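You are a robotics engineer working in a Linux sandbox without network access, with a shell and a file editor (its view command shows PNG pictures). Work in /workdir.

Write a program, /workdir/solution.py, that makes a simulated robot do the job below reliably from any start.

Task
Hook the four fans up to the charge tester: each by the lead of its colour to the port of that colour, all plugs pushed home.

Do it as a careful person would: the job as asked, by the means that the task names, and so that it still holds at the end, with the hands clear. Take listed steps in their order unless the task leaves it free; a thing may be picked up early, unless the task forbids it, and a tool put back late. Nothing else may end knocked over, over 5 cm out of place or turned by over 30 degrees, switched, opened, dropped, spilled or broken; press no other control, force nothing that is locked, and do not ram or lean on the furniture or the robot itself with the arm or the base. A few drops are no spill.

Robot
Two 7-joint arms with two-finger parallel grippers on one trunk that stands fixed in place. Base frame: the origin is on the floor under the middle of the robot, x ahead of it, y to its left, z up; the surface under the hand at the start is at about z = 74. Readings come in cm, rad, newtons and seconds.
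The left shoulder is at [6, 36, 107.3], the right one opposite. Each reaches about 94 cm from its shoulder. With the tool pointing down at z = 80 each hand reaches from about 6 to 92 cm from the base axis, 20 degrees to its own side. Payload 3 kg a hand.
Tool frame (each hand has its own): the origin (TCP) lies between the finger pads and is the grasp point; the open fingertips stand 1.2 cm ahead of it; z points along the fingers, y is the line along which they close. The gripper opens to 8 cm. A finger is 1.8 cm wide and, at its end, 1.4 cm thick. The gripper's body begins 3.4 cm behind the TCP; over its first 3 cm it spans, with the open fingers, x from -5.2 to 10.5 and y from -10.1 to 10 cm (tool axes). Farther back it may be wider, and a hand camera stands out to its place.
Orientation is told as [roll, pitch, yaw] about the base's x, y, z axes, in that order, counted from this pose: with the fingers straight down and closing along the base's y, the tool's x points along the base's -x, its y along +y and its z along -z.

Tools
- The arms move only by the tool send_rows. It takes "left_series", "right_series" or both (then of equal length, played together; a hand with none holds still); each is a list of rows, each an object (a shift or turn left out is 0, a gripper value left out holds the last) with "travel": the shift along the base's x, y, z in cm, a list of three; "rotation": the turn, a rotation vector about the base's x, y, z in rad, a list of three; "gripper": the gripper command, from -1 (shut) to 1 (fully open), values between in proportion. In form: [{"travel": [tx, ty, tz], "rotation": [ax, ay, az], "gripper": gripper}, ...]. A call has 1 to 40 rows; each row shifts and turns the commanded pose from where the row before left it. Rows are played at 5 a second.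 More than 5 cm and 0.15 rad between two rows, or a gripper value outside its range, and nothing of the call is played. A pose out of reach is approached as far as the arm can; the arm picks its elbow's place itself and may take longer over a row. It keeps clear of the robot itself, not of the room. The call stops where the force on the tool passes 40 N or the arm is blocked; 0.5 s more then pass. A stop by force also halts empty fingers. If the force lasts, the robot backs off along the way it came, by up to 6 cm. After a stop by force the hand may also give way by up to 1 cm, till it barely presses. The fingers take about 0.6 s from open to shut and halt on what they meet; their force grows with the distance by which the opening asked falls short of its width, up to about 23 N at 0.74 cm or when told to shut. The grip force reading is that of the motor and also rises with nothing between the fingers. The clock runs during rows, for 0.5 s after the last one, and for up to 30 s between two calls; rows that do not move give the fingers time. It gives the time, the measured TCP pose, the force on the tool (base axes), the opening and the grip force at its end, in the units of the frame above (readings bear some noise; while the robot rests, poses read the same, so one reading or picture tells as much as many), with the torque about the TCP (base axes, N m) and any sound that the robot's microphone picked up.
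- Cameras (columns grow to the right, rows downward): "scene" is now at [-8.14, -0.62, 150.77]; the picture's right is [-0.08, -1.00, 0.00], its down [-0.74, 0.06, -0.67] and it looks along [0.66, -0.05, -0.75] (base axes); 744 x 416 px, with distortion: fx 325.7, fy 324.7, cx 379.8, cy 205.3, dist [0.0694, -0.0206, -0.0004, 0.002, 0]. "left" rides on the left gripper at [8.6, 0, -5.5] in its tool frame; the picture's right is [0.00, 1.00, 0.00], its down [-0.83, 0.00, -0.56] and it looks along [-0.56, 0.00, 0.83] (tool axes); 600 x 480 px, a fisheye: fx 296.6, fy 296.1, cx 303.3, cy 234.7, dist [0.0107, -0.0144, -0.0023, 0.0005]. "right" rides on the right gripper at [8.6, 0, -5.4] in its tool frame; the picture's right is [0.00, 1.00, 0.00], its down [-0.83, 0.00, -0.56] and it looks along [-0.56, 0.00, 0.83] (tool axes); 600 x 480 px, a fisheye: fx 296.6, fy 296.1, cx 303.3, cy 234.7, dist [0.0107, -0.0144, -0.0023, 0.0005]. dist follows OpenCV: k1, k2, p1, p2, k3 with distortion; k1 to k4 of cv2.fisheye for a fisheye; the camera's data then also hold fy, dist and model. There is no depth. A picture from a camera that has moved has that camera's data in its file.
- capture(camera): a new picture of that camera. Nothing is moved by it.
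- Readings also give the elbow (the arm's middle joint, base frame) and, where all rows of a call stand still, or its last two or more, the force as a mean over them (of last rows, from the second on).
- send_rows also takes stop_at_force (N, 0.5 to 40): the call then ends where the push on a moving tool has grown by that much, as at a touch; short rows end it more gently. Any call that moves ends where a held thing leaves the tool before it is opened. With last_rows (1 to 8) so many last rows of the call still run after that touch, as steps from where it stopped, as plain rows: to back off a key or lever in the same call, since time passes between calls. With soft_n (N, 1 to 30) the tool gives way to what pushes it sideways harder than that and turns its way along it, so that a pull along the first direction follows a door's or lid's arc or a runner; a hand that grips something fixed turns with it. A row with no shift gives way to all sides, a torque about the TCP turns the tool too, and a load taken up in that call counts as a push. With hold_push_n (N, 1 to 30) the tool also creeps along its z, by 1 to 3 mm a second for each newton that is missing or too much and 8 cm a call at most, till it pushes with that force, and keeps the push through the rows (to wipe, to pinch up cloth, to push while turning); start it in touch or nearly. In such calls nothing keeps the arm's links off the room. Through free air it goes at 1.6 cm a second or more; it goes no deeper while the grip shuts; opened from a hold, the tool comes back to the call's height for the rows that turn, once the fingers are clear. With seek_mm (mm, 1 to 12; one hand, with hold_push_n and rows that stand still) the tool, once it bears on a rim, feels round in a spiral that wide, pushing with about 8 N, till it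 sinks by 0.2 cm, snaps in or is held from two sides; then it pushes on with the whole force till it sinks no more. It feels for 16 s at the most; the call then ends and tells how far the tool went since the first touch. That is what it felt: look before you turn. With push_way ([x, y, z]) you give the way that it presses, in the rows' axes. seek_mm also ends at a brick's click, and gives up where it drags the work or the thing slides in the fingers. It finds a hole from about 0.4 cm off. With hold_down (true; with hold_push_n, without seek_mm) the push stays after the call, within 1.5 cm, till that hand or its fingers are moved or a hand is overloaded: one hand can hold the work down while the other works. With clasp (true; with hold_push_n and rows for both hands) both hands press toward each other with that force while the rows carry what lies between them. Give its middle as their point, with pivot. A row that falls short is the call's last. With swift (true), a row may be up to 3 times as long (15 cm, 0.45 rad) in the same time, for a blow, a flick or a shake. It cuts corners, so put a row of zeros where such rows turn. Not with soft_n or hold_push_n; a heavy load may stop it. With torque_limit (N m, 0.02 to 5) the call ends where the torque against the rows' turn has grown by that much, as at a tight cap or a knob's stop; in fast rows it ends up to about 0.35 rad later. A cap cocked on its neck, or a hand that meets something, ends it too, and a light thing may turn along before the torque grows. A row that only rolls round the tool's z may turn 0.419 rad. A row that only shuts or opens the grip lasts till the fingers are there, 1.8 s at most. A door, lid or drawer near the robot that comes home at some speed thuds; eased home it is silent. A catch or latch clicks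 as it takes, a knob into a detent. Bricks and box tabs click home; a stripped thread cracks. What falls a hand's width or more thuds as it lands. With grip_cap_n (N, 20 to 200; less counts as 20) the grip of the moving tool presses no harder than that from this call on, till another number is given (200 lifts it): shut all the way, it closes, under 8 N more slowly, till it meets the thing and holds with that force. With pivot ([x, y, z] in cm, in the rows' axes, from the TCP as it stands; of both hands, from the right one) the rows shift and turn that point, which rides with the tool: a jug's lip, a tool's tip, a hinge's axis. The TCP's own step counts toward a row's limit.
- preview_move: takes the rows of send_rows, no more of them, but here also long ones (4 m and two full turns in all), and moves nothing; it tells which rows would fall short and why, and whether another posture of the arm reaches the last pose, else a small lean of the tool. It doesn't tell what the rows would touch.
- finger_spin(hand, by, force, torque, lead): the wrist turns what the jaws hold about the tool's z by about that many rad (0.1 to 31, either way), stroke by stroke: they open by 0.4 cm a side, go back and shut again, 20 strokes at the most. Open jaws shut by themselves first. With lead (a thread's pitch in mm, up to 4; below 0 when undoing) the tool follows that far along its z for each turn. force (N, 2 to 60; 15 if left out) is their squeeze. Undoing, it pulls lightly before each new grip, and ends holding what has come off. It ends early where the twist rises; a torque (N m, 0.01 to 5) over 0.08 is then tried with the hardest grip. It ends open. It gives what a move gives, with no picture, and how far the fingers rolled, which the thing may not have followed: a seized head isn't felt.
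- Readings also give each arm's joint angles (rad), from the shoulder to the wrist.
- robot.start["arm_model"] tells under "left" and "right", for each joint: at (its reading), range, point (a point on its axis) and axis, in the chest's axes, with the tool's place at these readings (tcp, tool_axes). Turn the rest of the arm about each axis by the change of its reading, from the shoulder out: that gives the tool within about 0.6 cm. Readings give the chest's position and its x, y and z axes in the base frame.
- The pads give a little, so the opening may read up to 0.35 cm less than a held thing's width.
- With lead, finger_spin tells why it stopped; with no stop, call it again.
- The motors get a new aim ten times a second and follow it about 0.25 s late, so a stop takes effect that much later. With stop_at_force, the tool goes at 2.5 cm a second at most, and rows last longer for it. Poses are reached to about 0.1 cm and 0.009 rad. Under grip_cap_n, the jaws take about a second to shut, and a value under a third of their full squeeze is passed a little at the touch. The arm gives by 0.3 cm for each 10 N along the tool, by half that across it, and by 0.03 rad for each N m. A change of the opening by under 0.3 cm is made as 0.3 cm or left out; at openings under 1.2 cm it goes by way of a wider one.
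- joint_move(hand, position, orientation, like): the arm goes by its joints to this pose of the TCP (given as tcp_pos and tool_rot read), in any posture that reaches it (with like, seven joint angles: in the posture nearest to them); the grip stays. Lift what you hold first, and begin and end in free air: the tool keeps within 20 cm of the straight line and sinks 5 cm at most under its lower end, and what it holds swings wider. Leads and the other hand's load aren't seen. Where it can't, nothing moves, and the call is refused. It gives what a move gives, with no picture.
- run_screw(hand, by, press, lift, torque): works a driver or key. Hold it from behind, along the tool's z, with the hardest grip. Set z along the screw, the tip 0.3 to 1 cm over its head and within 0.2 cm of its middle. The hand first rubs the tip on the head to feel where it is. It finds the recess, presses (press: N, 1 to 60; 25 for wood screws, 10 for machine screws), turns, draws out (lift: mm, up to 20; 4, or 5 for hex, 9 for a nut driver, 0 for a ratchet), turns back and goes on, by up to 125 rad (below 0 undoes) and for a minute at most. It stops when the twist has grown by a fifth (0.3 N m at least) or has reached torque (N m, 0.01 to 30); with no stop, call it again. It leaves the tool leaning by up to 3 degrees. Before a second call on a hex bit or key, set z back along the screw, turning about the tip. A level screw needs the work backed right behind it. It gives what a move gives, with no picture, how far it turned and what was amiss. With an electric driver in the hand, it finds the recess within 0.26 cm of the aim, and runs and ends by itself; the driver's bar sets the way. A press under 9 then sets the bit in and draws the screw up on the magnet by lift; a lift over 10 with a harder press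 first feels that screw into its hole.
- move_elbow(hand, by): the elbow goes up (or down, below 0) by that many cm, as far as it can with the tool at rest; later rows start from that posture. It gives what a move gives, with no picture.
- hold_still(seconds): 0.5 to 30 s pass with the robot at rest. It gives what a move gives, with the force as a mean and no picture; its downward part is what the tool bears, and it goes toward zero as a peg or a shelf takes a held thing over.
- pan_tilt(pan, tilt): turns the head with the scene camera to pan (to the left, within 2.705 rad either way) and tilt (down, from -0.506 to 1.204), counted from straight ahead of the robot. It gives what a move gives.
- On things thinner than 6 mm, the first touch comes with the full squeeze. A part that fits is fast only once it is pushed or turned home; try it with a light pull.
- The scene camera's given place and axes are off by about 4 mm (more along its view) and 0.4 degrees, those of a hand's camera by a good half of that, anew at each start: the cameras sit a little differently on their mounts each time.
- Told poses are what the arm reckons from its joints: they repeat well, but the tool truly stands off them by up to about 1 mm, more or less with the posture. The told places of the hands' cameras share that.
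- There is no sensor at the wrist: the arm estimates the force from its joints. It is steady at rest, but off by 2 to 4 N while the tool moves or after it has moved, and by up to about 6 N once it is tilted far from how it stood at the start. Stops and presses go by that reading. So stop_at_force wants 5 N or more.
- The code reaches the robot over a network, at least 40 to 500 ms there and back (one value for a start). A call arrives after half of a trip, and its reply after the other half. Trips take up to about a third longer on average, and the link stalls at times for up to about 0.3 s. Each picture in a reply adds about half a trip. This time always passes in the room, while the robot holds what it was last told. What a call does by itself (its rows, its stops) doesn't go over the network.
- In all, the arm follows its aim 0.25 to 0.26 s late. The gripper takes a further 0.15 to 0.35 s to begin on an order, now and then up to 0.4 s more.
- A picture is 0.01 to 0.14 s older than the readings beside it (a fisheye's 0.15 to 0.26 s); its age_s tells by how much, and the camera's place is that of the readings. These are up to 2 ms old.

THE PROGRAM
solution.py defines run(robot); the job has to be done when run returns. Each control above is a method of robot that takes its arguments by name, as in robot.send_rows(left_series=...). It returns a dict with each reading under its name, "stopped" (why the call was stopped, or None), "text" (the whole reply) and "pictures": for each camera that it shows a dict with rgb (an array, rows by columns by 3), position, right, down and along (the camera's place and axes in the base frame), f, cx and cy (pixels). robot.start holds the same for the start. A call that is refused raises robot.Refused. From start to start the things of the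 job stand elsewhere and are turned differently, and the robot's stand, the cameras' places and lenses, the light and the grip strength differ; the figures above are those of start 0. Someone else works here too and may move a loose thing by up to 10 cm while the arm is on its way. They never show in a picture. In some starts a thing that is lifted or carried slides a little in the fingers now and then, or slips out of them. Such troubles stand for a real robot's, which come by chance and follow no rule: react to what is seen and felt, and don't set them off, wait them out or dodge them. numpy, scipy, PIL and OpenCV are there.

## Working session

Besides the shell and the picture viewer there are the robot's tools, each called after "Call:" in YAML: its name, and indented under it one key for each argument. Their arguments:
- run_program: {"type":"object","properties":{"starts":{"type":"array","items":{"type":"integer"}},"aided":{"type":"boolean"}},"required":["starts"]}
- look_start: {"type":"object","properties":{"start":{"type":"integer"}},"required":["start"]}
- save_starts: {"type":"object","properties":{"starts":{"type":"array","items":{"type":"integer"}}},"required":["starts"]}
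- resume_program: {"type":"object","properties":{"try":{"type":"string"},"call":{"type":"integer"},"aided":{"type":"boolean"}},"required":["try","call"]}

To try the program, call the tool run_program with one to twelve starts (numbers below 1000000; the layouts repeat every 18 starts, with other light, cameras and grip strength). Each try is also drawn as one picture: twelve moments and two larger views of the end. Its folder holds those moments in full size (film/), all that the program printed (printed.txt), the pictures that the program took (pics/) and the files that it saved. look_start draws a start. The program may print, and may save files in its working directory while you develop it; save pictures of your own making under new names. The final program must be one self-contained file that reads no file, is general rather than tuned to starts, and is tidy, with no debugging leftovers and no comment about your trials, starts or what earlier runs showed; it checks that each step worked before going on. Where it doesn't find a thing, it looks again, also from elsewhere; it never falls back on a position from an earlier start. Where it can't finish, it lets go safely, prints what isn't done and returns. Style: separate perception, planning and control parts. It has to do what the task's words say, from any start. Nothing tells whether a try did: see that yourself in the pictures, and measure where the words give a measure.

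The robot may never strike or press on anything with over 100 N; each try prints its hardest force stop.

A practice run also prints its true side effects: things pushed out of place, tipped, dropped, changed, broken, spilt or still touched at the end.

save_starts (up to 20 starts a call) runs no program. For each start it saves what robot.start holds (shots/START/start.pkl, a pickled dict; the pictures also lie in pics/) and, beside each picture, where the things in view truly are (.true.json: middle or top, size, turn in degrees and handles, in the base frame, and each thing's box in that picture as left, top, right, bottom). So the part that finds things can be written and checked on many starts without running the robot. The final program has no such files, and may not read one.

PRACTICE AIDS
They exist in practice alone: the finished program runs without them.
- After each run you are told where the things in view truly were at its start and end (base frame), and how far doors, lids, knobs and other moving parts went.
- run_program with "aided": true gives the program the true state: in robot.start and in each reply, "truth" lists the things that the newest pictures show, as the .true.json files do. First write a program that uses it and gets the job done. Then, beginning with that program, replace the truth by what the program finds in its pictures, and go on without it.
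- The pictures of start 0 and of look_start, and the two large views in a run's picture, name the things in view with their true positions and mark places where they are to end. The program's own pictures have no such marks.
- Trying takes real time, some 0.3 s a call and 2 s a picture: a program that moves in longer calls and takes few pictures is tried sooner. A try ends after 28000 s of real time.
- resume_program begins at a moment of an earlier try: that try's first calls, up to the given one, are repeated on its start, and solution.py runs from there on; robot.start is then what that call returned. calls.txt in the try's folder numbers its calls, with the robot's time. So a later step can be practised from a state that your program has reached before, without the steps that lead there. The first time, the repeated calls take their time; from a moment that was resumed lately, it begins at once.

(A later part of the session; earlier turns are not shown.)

Call:
run_program:
  starts: [13,0,10]
  aided: true

```text
start 13: the program ran to its end; ended at 711 s after 267 calls; force stops 0; side effects: none; picture: runs/014_start13/film.png
truly, at the start (base frame, cm): pink lead middle [45.8, -1.2, 74.2]; wide pink plug middle [44.9, 24.4, 74.5], turned 1.0 degrees; narrow pink plug middle [46.5, -26.6, 74.5], turned 179.0 degrees; green lead middle [37.3, -4.6, 74.2]; wide green plug middle [36.6, 21.0, 74.5], turned 2.0 degrees; narrow green plug middle [38.0, -30.1, 74.5], turned -178.0 degrees; yellow lead middle [60.4, -14.7, 74.2]; wide yellow plug middle [59.6, -40.3, 74.5], turned 178.0 degrees; narrow yellow plug middle [61.1, 10.8, 74.5], turned -2.0 degrees; blue lead middle [42.4, -9.7, 74.3]; wide blue plug middle [42.8, -35.2, 74.5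], turned 180.0 degrees; narrow blue plug middle [46.7, 14.9, 74.7], turned -22.0 degrees
truly, at the end (base frame, cm): pink lead middle [50.9, 2.0, 75.3]; wide pink plug middle [60.9, -14.6, 77.6], turned -90.0 degrees; narrow pink plug middle [60.8, 19.5, 77.6], turned -89.0 degrees; green lead middle [47.6, 2.2, 74.9]; wide green plug middle [60.9, -4.2, 77.6], turned -90.0 degrees; narrow green plug middle [60.2, 7.6, 74.9], turned -97.0 degrees; yellow lead middle [60.4, -14.4, 74.2]; wide yellow plug middle [59.6, -39.9, 74.5], turned 176.0 degrees; narrow yellow plug middle [61.2, 11.0, 74.5], turned -1.0 degrees; blue lead middle [49.7, -24.5, 74.8]; wide blue plug middle [60.9, -9.4, 77.6], turned -90.0 degrees; narrow blue plug middle [59.6, -43.5, 74.7], turned -121.0 degrees
[130] The wide yellow plug needs another go: the hand didn't get over it.
[141] The wide yellow plug needs another go: the fingers met something beside it.
[151] The wide yellow plug needs another go: the hand didn't get over it.
[161] The wide yellow plug needs another go: the hand didn't get over it.
[172] The wide yellow plug needs another go: the fingers met something beside it.
[182] The narrow yellow plug needs another go: the hand didn't get over it.
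[193] The wide yellow plug needs another go: the fingers met something beside it.
[206] The narrow yellow plug needs another go: the hand didn't get over it.
[216] The narrow yellow plug needs another go: the hand didn't get over it.
[244] The narrow yellow plug needs another go: the hand didn't get over it.
[254] The narrow yellow plug needs another go: the hand didn't get over it.
[267] Not done; plugs not home: wide yellow, narrow yellow, narrow green, narrow blue.

start 0: the program ran to its end; ended at 565 s after 246 calls; force stops 0; side effects: none; picture: runs/014_start0/film.png
truly, at the start (base frame, cm): pink lead middle [57.3, -20.5, 74.3]; wide pink plug middle [63.2, 4.4, 74.6], turned -14.0 degrees; narrow pink plug middle [51.5, -45.3, 74.5], turned 164.0 degrees; green lead middle [42.8, -19.5, 74.2]; wide green plug middle [39.7, 5.9, 74.5], turned 7.0 degrees; narrow green plug middle [45.8, -44.8, 74.5], turned -173.0 degrees; yellow lead middle [61.2, 3.4, 74.2]; wide yellow plug middle [66.9, -21.5, 74.5], turned -167.0 degrees; narrow yellow plug middle [55.5, 28.2, 74.5], turned 13.0 degrees; blue lead middle [47.8, -13.0, 74.2]; wide blue plug middle [51.1, -38.4, 74.5], turned -175.0 degrees; narrow blue plug middle [44.1, 12.2, 74.5], turned 8.0 degrees
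truly, at the end (base frame, cm): pink lead middle [55.6, 7.2, 75.8]; wide pink plug middle [65.9, -9.6, 77.6], turned -91.0 degrees; narrow pink plug middle [65.8, 24.5, 77.6], turned -90.0 degrees; green lead middle [53.0, 7.6, 75.3]; wide green plug middle [65.9, 0.7, 77.6], turned -89.0 degrees; narrow green plug middle [65.8, 12.5, 77.6], turned -91.0 degrees; yellow lead middle [53.3, -22.1, 75.5]; wide yellow plug middle [65.9, -14.8, 77.6], turned -91.0 degrees; narrow yellow plug middle [65.8, -26.5, 77.6], turned -90.0 degrees; blue lead middle [55.7, -21.7, 75.4]; wide blue plug middle [65.9, -4.5, 77.6], turned -88.0 degrees; narrow blue plug middle [65.8, -38.5, 77.6], turned -90.0 degrees
[246] All four fans are hooked up.

start 10: the program ran to its end; ended at 489 s after 190 calls; force stops 0; side effects: none; picture: runs/014_start10/film.png
truly, at the start (base frame, cm): pink lead middle [60.6, 4.0, 74.2]; wide pink plug middle [61.5, 29.6, 74.5], turned -3.0 degrees; narrow pink plug middle [61.6, -21.4, 74.5], turned -173.0 degrees; green lead middle [48.8, -1.9, 74.2]; wide green plug middle [48.6, 23.7, 74.5], turned 0.0 degrees; narrow green plug middle [48.9, -27.3, 74.5], turned -180.0 degrees; yellow lead middle [64.5, 2.9, 74.2]; wide yellow plug middle [64.1, -22.7, 74.5], turned 180.0 degrees; narrow yellow plug middle [64.9, 28.4, 74.5], turned -1.0 degrees; blue lead middle [57.5, -2.8, 74.2]; wide blue plug middle [59.0, -28.4, 74.5], turned -177.0 degrees; narrow blue plug middle [56.3, 22.6, 74.5], turned 3.0 degrees
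truly, at the end (base frame, cm): pink lead middle [65.6, 12.2, 75.8]; wide pink plug middle [75.9, -4.6, 77.6], turned -90.0 degrees; narrow pink plug middle [75.8, 29.4, 77.6], turned -89.0 degrees; green lead middle [64.0, 14.7, 75.4]; wide green plug middle [75.9, 5.8, 77.6], turned -90.0 degrees; narrow green plug middle [75.7, 17.6, 77.6], turned -93.0 degrees; yellow lead middle [63.7, -12.8, 75.2]; wide yellow plug middle [75.9, -9.8, 77.6], turned -90.0 degrees; narrow yellow plug middle [75.8, -21.6, 77.6], turned -89.0 degrees; blue lead middle [65.6, -16.5, 75.7]; wide blue plug middle [75.9, 0.6, 77.6], turned -90.0 degrees; narrow blue plug middle [75.8, -33.5, 77.6], turned -91.0 degrees
[190] All four fans are hooked up.
```

```bash
cd /workdir; cat > dev/brief.sh <<'E'
#!/bin/bash
# brief.sh RUN : moves and setbacks with call numbers
awk '/^ +#/{n=$1} /^MOVE|^The|^Stop|unseen|pushed False|pop/{print n, $0}' /workdir/runs/$1/log.txt | sed 's/ q [-0-9. ]*/ /; s/  */ /g' | cut -c1-${2:-170}
E
cat > dev/part.sh <<'E'
#!/bin/bash
# part.sh RUN from to
awk "/#$2 /,/#$3 /" /workdir/runs/$1/log.txt | grep -vE "${4:-seen|STATE|options}" | sed 's/ q [-0-9. ]*/ /; s/  */ /g' | cut -c1-250
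E
chmod +x dev/*.sh; dev/brief.sh 014_start13; grep -hE "held|pushed" runs/014_*/log.txt | sed 's/  */ /g' | cut -c1-150
```

```text
#27 MOVE ('pink', 'wide') left ahead [44.87 24.06 75.33 1.6 0. 0. ] cost 0.3 lay None
#45 MOVE ('pink', 'narrow') left ahead [50.2 28.3 75.33 1.43 0. 0. ] cost 0.0 None
#61 MOVE ('green', 'wide') left ahead [36.57 20.68 75.33 1.6 0. 0. ] cost 1.9 lay None
#79 MOVE ('green', 'narrow') left ahead [38.04 36.04 75.33 1.71 0. 0. ] cost 1.4 None
#95 MOVE ('blue', 'wide') right ahead [ 42.71 -34.57 75.33 -1.6 0. 0. ] cost 0.1 lay None
#113 MOVE ('blue', 'narrow') right ahead [ 41.87 -50.87 75.33 -1.56 0. 0. ] cost 0.0 None
#129 MOVE ('yellow', 'wide') right lengthwise [ 59.34 -40.23 75.69 3.12 0.15 0. ] cost 4.8 [ 46.21 -47.96 75.89 2.79 0.15 0. ]
#130 The wide yellow plug needs another go: the hand didn't get over it.
#139 MOVE ('yellow', 'wide') right lengthwise [ 59.33 -40.23 75.69 3.12 0.15 0. ] cost 6.0 [ 46.21 -47.96 75.89 2.8 0.15 0. ]
#141 The wide yellow plug needs another go: the fingers met something beside it.
#150 MOVE ('yellow', 'wide') right lengthwise [ 59.32 -40.22 75.69 3.12 0.15 0. ] cost 7.1 [ 48.21 -49.97 75.89 2.86 0.15 0. ]
#151 The wide yellow plug needs another go: the hand didn't get over it.
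#160 MOVE ('yellow', 'wide') right lengthwise [ 59.3 -40.23 75.69 3.12 0.15 0. ] cost 10.8 [ 48.21 -49.97 75.89 2.86 0.15 0. ]
#161 The wide yellow plug needs another go: the hand didn't get over it.
#170 MOVE ('yellow', 'wide') right lengthwise [ 59.31 -40.24 75.69 3.12 0.15 0. ] cost 12.0 [ 48.21 -49.97 75.89 2.86 0.15 0. ]
#172 The wide yellow plug needs another go: the fingers met something beside it.
#181 MOVE ('yellow', 'narrow') left lengthwise [60.77 11.03 75.66 -3.16 0.25 0. ] cost 13.2 [53.05 22.65 75.86 -2.96 0.25 0.01]
#182 The narrow yellow plug needs another go: the hand didn't get over it.
#191 MOVE ('yellow', 'wide') right lengthwise [ 59.33 -40.24 75.69 3.12 0.15 0. ] cost 13.2 [ 48.2 -47.97 75.89 2.84 0.15 0. ]
#193 #193 509.9 r [59.32, -40.3, 76.75] [0.002, 0.147, 3.114] F [-0.4, 2.4, 0.3] 6.39 0.1 heard: pop stopped in row 6 (right hand): the force on the tool changed by as mu
#193 The wide yellow plug needs another go: the fingers met something beside it.
#205 MOVE ('yellow', 'narrow') left lengthwise [60.79 11.28 75.66 -3.15 0.25 0. ] cost 14.4 [52.98 22.85 75.86 -2.95 0.25 0.01]
#206 The narrow yellow plug needs another go: the hand didn't get over it.
#207 #207 555.7 l [48.48, 11.21, 75.73] [-0.011, 0.241, 3.131] F [-4.1, 2.4, 8.0] 6.34 0.1 heard: pop
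#215 MOVE ('yellow', 'narrow') left lengthwise [60.78 11.29 75.66 -3.15 0.25 0. ] cost 15.6 [52.96 22.84 75.86 -2.95 0.25 0.01]
#216 The narrow yellow plug needs another go: the hand didn't get over it.
#227 MOVE ('green', 'narrow') left ahead [57.28 10.12 75.42 -0.06 -0.25 0. ] cost 0.5 None
#243 MOVE ('yellow', 'narrow') left lengthwise [60.77 11.27 75.66 -3.14 0.25 0. ] cost 16.8 [52.88 22.78 75.86 -2.94 0.25 0.01]
#244 The narrow yellow plug needs another go: the hand didn't get over it.
#253 MOVE ('yellow', 'narrow') left lengthwise [60.76 11.3 75.66 -3.15 0.25 0. ] cost 18.0 [52.92 22.84 75.86 -2.95 0.25 0. ]
#254 The narrow yellow plug needs another go: the hand didn't get over it.
#255 #255 682.1 l [48.31, 11.3, 75.67] [-0.012, 0.245, 3.137] F [-2.5, 0.0, 5.3] 6.37 0.0 heard: pop
 held ('blue', 'wide') [56.8 -4.5 77.3] -0 rise 2 0.000 true-est [-0.18 -0.01 0.14] dyaw 0 tilt 90 z [76.9, 77.9]
 #37 79.9 r [65.61, -4.37, 78.98] [-0.005, 0.042, 0.003] F [-0.9, 1.5, -1.3] 1.6 22.8 q 0.2 0.8 0.3 1.6 -0.3 0.8 0.6 the right tool went since the fir
 pushed True [ 0.26 0.1 -0.01]
 held ('blue', 'narrow') [ 56.8 -38.5 77.8] -1 rise -0 0.000 true-est [-0.21 -0.07 0.02] dyaw -0 tilt 90 z [77.3, 78.3]
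 #53 115.5 r [65.5, -38.5, 78.39] [-0.002, -0.005, 0.002] F [-5.3, 0.1, -0.6] 1.24 23.2 q -0.5 0.7 0.4 2.0 -0.5 0.6 0.3 the right tool went since the 
 pushed True [0.11 0. 0.07]
 held ('green', 'wide') [56.5 0.8 77.8] -0 rise 10 0.000 true-est [-0.04 -0. 0.04] dyaw 0 tilt 98 z [76.9, 78.6]
 #85 197.6 l [65.74, 0.76, 78.61] [0.014, 0.162, -0.018] F [-0.5, -0.8, 0.4] 1.63 22.9 q 0.6 0.9 -0.1 1.4 0.2 1.0 0.4 the left tool went since the fir
 pushed True [0.03 0.04 0.07]
 held ('green', 'narrow') [56.6 12.5 77.8] 0 rise -1 0.000 true-est [-0.16 0.02 -0.07] dyaw 1 tilt 90 z [77.2, 78.3]
 #101 245.3 l [65.57, 12.51, 78.37] [0.005, -0.005, -0.029] F [-1.2, -0.6, 0.3] 1.24 22.7 q 0.3 0.7 0.1 1.8 -0.1 0.6 0.4 the left tool went since the 
 pushed True [0.08 0.08 0.06]
 held ('yellow', 'wide') [ 56.7 -14.8 77.6] 0 rise 7 0.000 true-est [-0.08 -0.08 0.03] dyaw -1 tilt 96 z [76.9, 78.4]
 #175 407.7 r [65.61, -14.76, 78.83] [-0.002, 0.14, -0.004] F [-1.1, 0.6, -1.1] 1.62 23.1 q 0.3 0.7 0.0 1.8 0.1 0.8 0.3 the right tool went since the 
 pushed True [0.15 0.08 0.05]
 held ('yellow', 'narrow') [ 56.6 -26.6 77.8] -0 rise -2 0.000 true-est [-0.07 -0.03 -0.06] dyaw -1 tilt 89 z [77.2, 78.2]
 #191 441.9 r [65.55, -26.52, 78.41] [0.0, -0.035, 0.0] F [-1.0, -0.3, -1.2] 1.24 22.9 q 0.1 0.6 0.1 2.0 -0.1 0.5 0.2 the right tool went since the fi
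 pushed True [-0.04 -0. 0.13]
 held ('pink', 'wide') [56.3 -9.6 77.5] -0 rise 2 0.000 true-est [-0.11 -0.01 -0.04] dyaw 0 tilt 91 z [77.0, 78.0]
 #209 497.0 l [65.8, -9.62, 78.91] [-0.003, 0.044, -0.021] F [0.2, 0.5, -0.2] 1.6 23.0 q 1.1 1.2 -0.8 1.1 0.9 1.1 0.3 the left tool went since the fir
 pushed True [0.17 0.03 0.11]
 held ('pink', 'narrow') [56.7 24.4 77.8] 0 rise -2 0.000 true-est [-0.06 0.06 -0.11] dyaw 1 tilt 89 z [77.2, 78.3]
 #225 528.8 l [65.52, 24.42, 78.48] [0.004, -0.012, 0.0] F [-0.8, -0.7, -0.3] 1.24 23.2 q 0.9 0.8 -0.8 1.9 0.9 0.7 -0.4 the left tool went since the f
 pushed True [ 0.04 -0.01 0.15]
 held ('green', 'wide') [66.6 5.8 77.7] -0 rise 1 0.000 true-est [-0.01 -0.03 -0.03] dyaw 0 tilt 90 z [77.2, 78.2]
 #37 90.0 l [75.52, 5.75, 78.43] [0.005, 0.005, -0.003] F [-0.5, 0.3, 1.0] 1.61 33.7 q 0.5 1.1 -0.2 1.2 0.2 0.9 0.3 the left tool went since the first
 pushed True [-0.02 -0.02 0.13]
 held ('green', 'narrow') [66.8 17.7 77.8] -0 rise 1 0.000 true-est [-0.26 0.02 0.05] dyaw 0 tilt 90 z [77.3, 78.3]
 #53 135.5 l [75.51, 17.42, 78.5] [0.0, 0.051, 0.012] F [-3.2, 0.7, 2.3] 1.21 34.0 q 0.3 0.9 -0.0 1.4 0.0 0.9 0.2 the left tool went since the first t
 pushed True [ 0.18 -0.08 0.09]
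 held ('yellow', 'wide') [66.7 -9.9 77.8] 0 rise -1 0.000 true-est [-0. -0. -0.04] dyaw -0 tilt 90 z [77.2, 78.3]
 #85 217.8 r [75.43, -9.79, 78.36] [-0.002, -0.007, 0.002] F [1.2, -0.1, 0.2] 1.61 33.6 q 0.2 1.0 0.2 1.3 -0.2 0.9 0.5 the right tool went since the f
 pushed True [-0.03 0.04 0.13]
 held ('yellow', 'narrow') [ 66.8 -21.5 77.7] -0 rise -0 0.000 true-est [-0.13 -0.03 -0.02] dyaw 0 tilt 90 z [77.2, 78.2]
 #101 261.7 r [75.46, -21.55, 78.56] [-0.008, 0.016, 0.01] F [-2.2, 1.3, -0.9] 1.21 33.5 q -0.0 0.9 0.3 1.5 -0.3 0.8 0.4 the right tool went since the
 pushed True [-0.01 -0.03 0.19]
 held ('blue', 'wide') [66.9 0.6 77.5] 0 rise -13 0.000 true-est [-0.12 0.04 0.05] dyaw -0 tilt 76 z [76.6, 78.7]
 #119 314.7 r [75.12, 0.61, 78.57] [-0.005, -0.236, 0.001] F [1.2, 0.6, 1.8] 1.61 33.5 q 0.9 1.1 -0.6 1.2 0.6 0.7 0.3 the right tool went since the fi
 pushed True [0.16 0.04 0.04]
 held ('blue', 'narrow') [ 66.8 -33.3 77.7] -1 rise 1 0.000 true-est [-0.34 -0.06 0.05] dyaw -0 tilt 90 z [77.2, 78.3]
 #135 351.7 r [75.46, -33.5, 78.41] [-0.005, 0.012, -0.004] F [-0.4, 0.7, -0.2] 1.21 34.1 q 0.4 0.9 -0.4 1.5 0.5 0.8 -0.2 the right tool went since th
 pushed True [ 0.2 -0. -0.03]
 held ('pink', 'wide') [66.7 -4.7 77.6] -0 rise -14 0.000 true-est [0. 0.06 0. ] dyaw 0 tilt 76 z [76.5, 78.7]
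 #153 402.2 l [75.25, -4.65, 78.57] [0.007, -0.25, -0.007] F [0.0, 1.8, 0.4] 1.61 34.4 q 0.9 1.2 -0.6 1.1 0.5 0.8 0.4 the left tool went since the fir
 pushed True [ 0.01 -0.01 0.12]
 held ('pink', 'narrow') [66.5 29.4 77.8] 0 rise -0 0.000 true-est [-0.09 0.01 -0.01] dyaw 1 tilt 90 z [77.2, 78.3]
 #169 445.3 l [75.55, 29.42, 78.55] [-0.007, 0.019, 0.019] F [-1.2, 0.1, -0.7] 1.21 34.4 q 0.4 0.9 -0.4 1.5 0.5 0.8 -0.2 the left tool went since the 
 pushed True [ 0.04 -0.06 0.15]
 held ('pink', 'wide') [ 51.6 -14.7 77.8] -0 rise 2 0.000 true-est [ 0.08 -0.04 -0.15] dyaw 0 tilt 93 z [77.1, 78.4]
 #37 91.4 l [60.62, -14.58, 78.46] [0.019, 0.047, 0.0] F [-4.0, -0.1, 0.1] 1.6 34.0 q 1.0 1.1 -0.4 1.2 0.4 1.0 0.5 the left tool went since the first 
 pushed True [-0.13 0.03 0.24]
 held ('pink', 'narrow') [51.4 19.5 77.8] 0 rise -1 0.000 true-est [-0.02 -0.01 -0.11] dyaw 1 tilt 90 z [77.2, 78.3]
 #53 130.7 l [60.57, 19.5, 78.45] [0.007, -0.012, 0.004] F [-3.5, -0.8, 2.6] 1.21 34.0 q 0.6 0.6 -0.2 2.1 0.3 0.5 0.1 the left tool went since the fir
 pushed True [0.07 0. 0.05]
 held ('green', 'wide') [51.5 -4.2 77.8] -0 rise 1 0.000 true-est [ 0.05 -0.03 -0.05] dyaw 0 tilt 90 z [77.2, 78.2]
 #71 182.9 l [60.63, -4.14, 78.47] [0.008, 0.021, 0.0] F [-2.1, 1.2, -0.3] 1.6 33.7 q 1.2 1.0 -0.7 1.6 0.7 0.9 0.2 the left tool went since the first 
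 pushed True [-0.05 0.05 0.19]
 held ('green', 'narrow') [51.6 7.6 77.7] -0 rise 4 0.000 true-est [-0.12 -0.05 0.03] dyaw 0 tilt 94 z [77.1, 78.3]
 #87 226.4 l [60.57, 7.51, 78.38] [0.017, 0.065, 0.001] F [-4.0, 0.0, 0.6] 1.21 33.9 q 0.8 0.7 -0.3 1.9 0.4 0.7 0.2 the left tool went since the first
 pushed True [ 0.13 -0.03 0.05]
 held ('blue', 'wide') [51.6 -9.4 77.6] 0 rise 5 0.000 true-est [-0.05 0.02 0.02] dyaw -0 tilt 94 z [76.9, 78.3]
 #105 279.4 r [60.73, -9.38, 78.6] [-0.009, 0.087, 0.0] F [-2.1, 1.3, 0.9] 1.6 33.6 q -1.8 -1.1 2.1 1.8 1.2 1.1 -0.2 the right tool went since the fir
 pushed True [-0.03 0.02 0.12]
 held ('blue', 'narrow') [ 51.8 -43.4 77.7] -1 rise 2 0.000 true-est [-0.22 -0.01 0.1 ] dyaw -0 tilt 91 z [77.3, 78.3]
 #121 319.4 r [60.62, -43.51, 78.5] [0.007, 0.031, 0.002] F [-5.0, -1.2, 0.3] 1.21 33.8 q -2.2 -1.0 2.1 2.1 1.2 0.9 -0.9 the right tool went since the
 pushed True [ 0.01 -0.01 0.06]
 held ('green', 'narrow') [51.4 7.6 77.8] -0 rise -6 0.000 true-est [-0.16 -0.09 0.02] dyaw 0 tilt 84 z [77.0, 78.5]
 #235 628.9 l [60.64, 7.54, 78.41] [0.001, -0.096, 0.0] F [-2.3, -0.8, -1.3] 1.21 34.1 q 1.5 1.2 -1.1 1.9 1.3 0.9 -0.2 the left tool went since the fi
 pushed True [ 0.15 -0. 0.11]
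```

View /workdir/runs/014_start13/film.png

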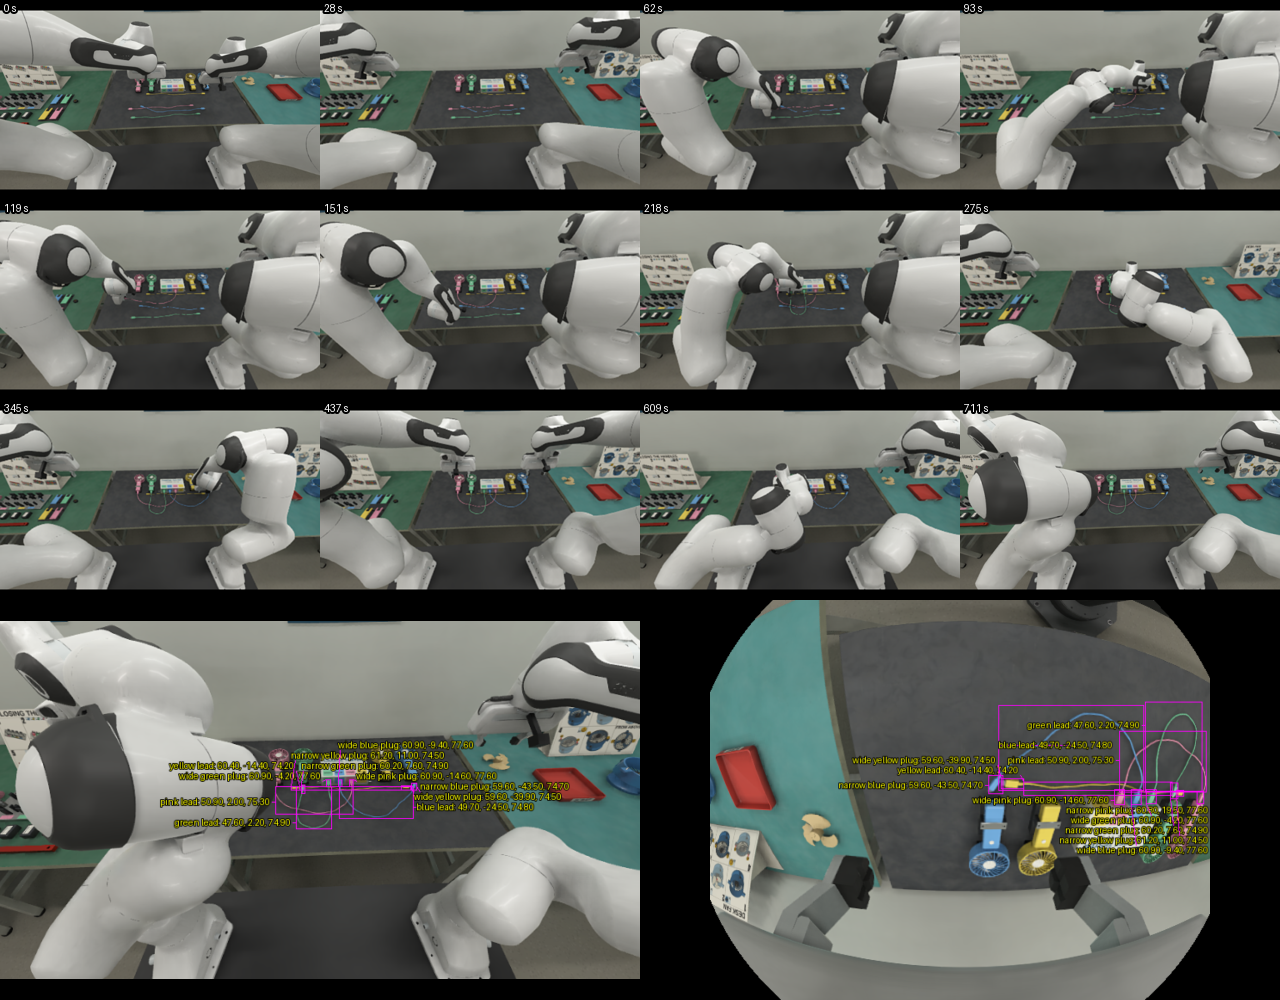

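```bash
cd /workdir; dev/brief.sh 014_start0; dev/brief.sh 014_start10; grep -h "seat " runs/014_start0/log.txt | tail -22 | awk '{printf "%s%s %s %s %s; ", substr($2,3,1), substr($3,2,1),$4,$5,$6}'; echo; grep -h "seat " runs/014_start10/log.txt | tail -15 | awk '{printf "%s%s %s %s %s; ", substr($2,3,1), substr($3,2,1),$4,$5,$6}'; echo; awk '/#88 /,/#125 /' runs/014_start13/log.txt | grep " r \[" | sed 's/F \[.*\] .* q/q/' | cut -c1-110
```

```text
#27 MOVE ('blue', 'wide') right ahead [ 51.04 -38.06 75.7 -1.48 0. 0. ] cost 3.8 lay None
#45 MOVE ('blue', 'narrow') right ahead [ 38.73 -40.02 75.33 -1.56 0. 0. ] cost 1.0 None
#61 MOVE ('green', 'wide') right ahead [39.73 5.68 75.33 1.69 0. 0. ] cost 3.5 [43.24 8.64 75.53 1.57 0. 0. ]
#75 MOVE ('green', 'wide') left ahead [43.19 8.83 75.39 1.55 0.15 0. ] cost 1.5 lay None
#93 MOVE ('green', 'narrow') left ahead [43.02 41.07 75.33 1.71 0. 0. ] cost 0.0 None
#109 MOVE ('pink', 'narrow') right ahead [ 51.49 -45.1 75.33 -1.86 0. 0. ] cost 9.2 [ 47.55 -58.52 75.54 -1.86 -0.01 0. ]
#123 MOVE ('pink', 'narrow') right ahead [ 47.35 -58.66 75.33 -1.83 0. 0. ] cost 11.2 [ 41.52 -59.41 75.54 -2.23 -0.01 0. ]
#137 MOVE ('yellow', 'narrow') left ahead [55.65 27.95 75.33 1.79 0. 0. ] cost 9.6 [45.45 37.5 75.53 1.99 0. -0. ]
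#151 MOVE ('yellow', 'narrow') left ahead [45.41 37.83 75.39 2.02 0.15 0. ] cost 10.3 [41.07 46.83 75.59 2.02 0.14 0. ]
#165 MOVE ('yellow', 'wide') right ahead [53.12 -1.94 75.7 -1.24 0. 0. ] cost 7.7 lay None
#183 MOVE ('yellow', 'narrow') right ahead [ 48.28 -56.3 75.33 -1.56 0. 0. ] cost 0.0 None
#199 MOVE ('pink', 'wide') left ahead [52.33 2.63 75.7 1.58 0. 0. ] cost 9.3 lay None
#217 MOVE ('pink', 'narrow') left ahead [48.83 31.86 75.33 1.45 0. 0. ] cost 0.0 None
#27 MOVE ('green', 'wide') left ahead [48.57 23.36 75.33 1.58 0. 0. ] cost 0.8 lay None
#45 MOVE ('green', 'narrow') left ahead [55.35 46.96 75.33 1.67 0. 0. ] cost 0.0 None
#61 MOVE ('yellow', 'wide') right lengthwise [ 64.03 -22.75 75.7 0. 0. 0. ] cost 4.8 [ 63.29 -38.04 75.9 -0.01 0. 0. ]
#75 MOVE ('yellow', 'wide') right ahead [ 63.3 -37.07 75.33 -1.61 0. 0. ] cost 0.4 lay None
#93 MOVE ('yellow', 'narrow') right ahead [ 54.73 -49.96 75.33 -1.63 0. 0. ] cost 0.0 None
#109 MOVE ('blue', 'wide') right ahead [ 58.98 -27.6 75.42 -1.52 -0.25 0. ] cost 0.6 lay None
#127 MOVE ('blue', 'narrow') right ahead [ 56.63 -39.94 75.33 -1.48 0. 0. ] cost 0.0 None
#143 MOVE ('pink', 'wide') left ahead [61.5 28.88 75.42 1.51 -0.25 0. ] cost 1.4 lay None
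#161 MOVE ('pink', 'narrow') left ahead [57.24 35.74 75.33 1.4 0. 0. ] cost 0.0 None
bw 0.024 0.11 -0.08; gn 0.014 0.03 0.03; yn 0.024 0.2 -0.17; bn 0.031 0.19 -0.19; gw 0.038 -0.01 -0.11; yw 0.026 0.09 -0.09; bw 0.041 -0.04 -0.12; gn 0.014 0.04 0.02; pw 0.025 0.07 -0.09; yn 0.024 0.16 -0.18; bn 0.037 0.16 -0.19; gw 0.034 -0.0 -0.11; yw 0.026 0.1 -0.07; bw 0.036 0.02 -0.12; bn 0.005 -0.04 -0.01; yn 0.003 -0.01 0.01; yw 0.005 -0.03 0.11; pw 0.006 -0.07 0.15; bw 0.004 0.01 -0.08; gw 0.003 0.01 -0.08; gn 0.002 -0.02 -0.01; pn 0.002 -0.08 -0.06; 
gw 0.027 0.11 -0.01; bn 0.024 0.26 -0.08; yn 0.027 0.26 -0.12; bw 0.022 0.07 0.0; yw 0.028 0.24 -0.04; pw 0.027 0.24 -0.08; gn 0.02 0.06 0.09; bn 0.004 -0.02 0.05; yn 0.005 0.05 0.01; yw 0.006 0.03 0.09; pw 0.007 0.06 0.07; bw 0.003 0.05 0.05; gw 0.003 0.05 0.01; gn 0.003 0.01 0.06; pn 0.002 -0.02 -0.03; 
     #90 232.7 r [48.29, -36.0, 105.85] [-0.002, 0.222, 0.003] q -1.0 -0.4 0.9 2.3 0.3 1.3 -0.3
     #94 243.5 r [42.78, -34.46, 84.0] [-0.002, 0.005, -1.597] q -1.5 -0.5 1.7 2.7 1.0 0.6 0.9
     #96 247.0 r [42.74, -34.66, 77.23] [0.005, -0.003, -1.599] q -1.9 -0.6 2.2 2.7 1.3 0.5 0.7
     #97 249.1 r [42.73, -34.61, 75.41] [-0.004, 0.005, -1.599] q -1.9 -0.6 2.3 2.6 1.4 0.5 0.6
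     #98 250.6 r [42.72, -34.61, 75.42] [-0.004, 0.005, -1.597] q -1.9 -0.6 2.3 2.6 1.4 0.5 0.6
     #99 252.7 r [42.67, -34.49, 83.0] [-0.004, -0.002, -1.59] q -1.5 -0.4 1.8 2.7 1.0 0.5 0.9
     #100 258.3 r [44.25, -60.47, 126.81] [0.005, -0.003, -1.597] q -1.7 -0.5 0.8 1.9 0.4 1.6 0.7
     #101 267.1 r [44.39, -17.68, 99.78] [0.004, 0.002, 1.568] q -0.7 -0.7 1.2 2.5 0.7 1.0 -1.6
     #102 271.4 r [51.37, -9.42, 78.56] [-0.002, 0.002, 0.005] q -1.5 -1.0 2.0 2.2 1.3 0.9 -0.3
     #104 274.6 r [59.27, -9.46, 78.57] [0.0, 0.051, -0.002] q -1.7 -1.1 2.1 1.9 1.2 1.0 -0.2
     #105 279.4 r [60.73, -9.38, 78.6] [-0.009, 0.087, 0.0] q -1.8 -1.1 2.1 1.8 1.2 1.1 -0.2 the right tool we
     #106 280.9 r [60.73, -9.38, 78.6] [-0.009, 0.087, 0.0] q -1.8 -1.1 2.1 1.8 1.2 1.1 -0.2
     #107 283.1 r [60.75, -9.4, 85.96] [-0.009, 0.087, 0.0] q -1.7 -1.0 2.0 1.8 1.1 1.2 -0.2
     #108 286.8 r [48.23, -35.93, 105.87] [-0.002, 0.225, 0.003] q -1.4 -0.8 1.2 2.3 0.6 1.5 -0.5
     #112 297.5 r [41.93, -50.83, 84.0] [0.0, 0.0, -1.553] q -1.9 -0.9 1.7 2.6 1.3 1.0 0.3
     #114 300.8 r [41.91, -50.94, 77.39] [0.0, -0.002, -1.553] q -2.1 -1.0 2.0 2.6 1.5 0.9 0.2
     #115 303.1 r [41.93, -50.84, 75.34] [0.0, 0.009, -1.561] q -2.1 -1.0 2.0 2.6 1.6 0.9 0.2
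     #116 304.7 r [41.92, -50.84, 75.35] [0.0, 0.009, -1.561] q -2.1 -1.0 2.0 2.6 1.6 0.9 0.2
     #117 306.8 r [41.78, -50.88, 82.94] [0.004, -0.002, -1.552] q -1.9 -0.9 1.7 2.6 1.4 0.9 0.3
     #118 311.1 r [51.43, -43.38, 78.61] [-0.005, -0.005, -0.016] q -2.0 -0.9 2.0 2.4 1.3 0.8 -1.0
     #120 314.3 r [59.26, -43.45, 78.49] [0.005, 0.005, -0.003] q -2.2 -1.0 2.1 2.1 1.2 0.9 -0.9
     #121 319.4 r [60.62, -43.51, 78.5] [0.007, 0.031, 0.002] q -2.2 -1.0 2.1 2.1 1.2 0.9 -0.9 the right tool 
     #122 320.9 r [60.62, -43.5, 78.5] [0.007, 0.031, 0.002] q -2.2 -1.0 2.1 2.1 1.2 0.9 -0.9
     #123 323.0 r [60.69, -43.54, 85.9] [0.007, 0.031, 0.002] q -2.1 -0.9 1.9 2.1 1.1 1.0 -0.8
     #124 326.7 r [48.22, -35.98, 105.87] [0.0, 0.225, 0.002] q -1.4 -0.8 1.2 2.3 0.7 1.5 -0.6
```

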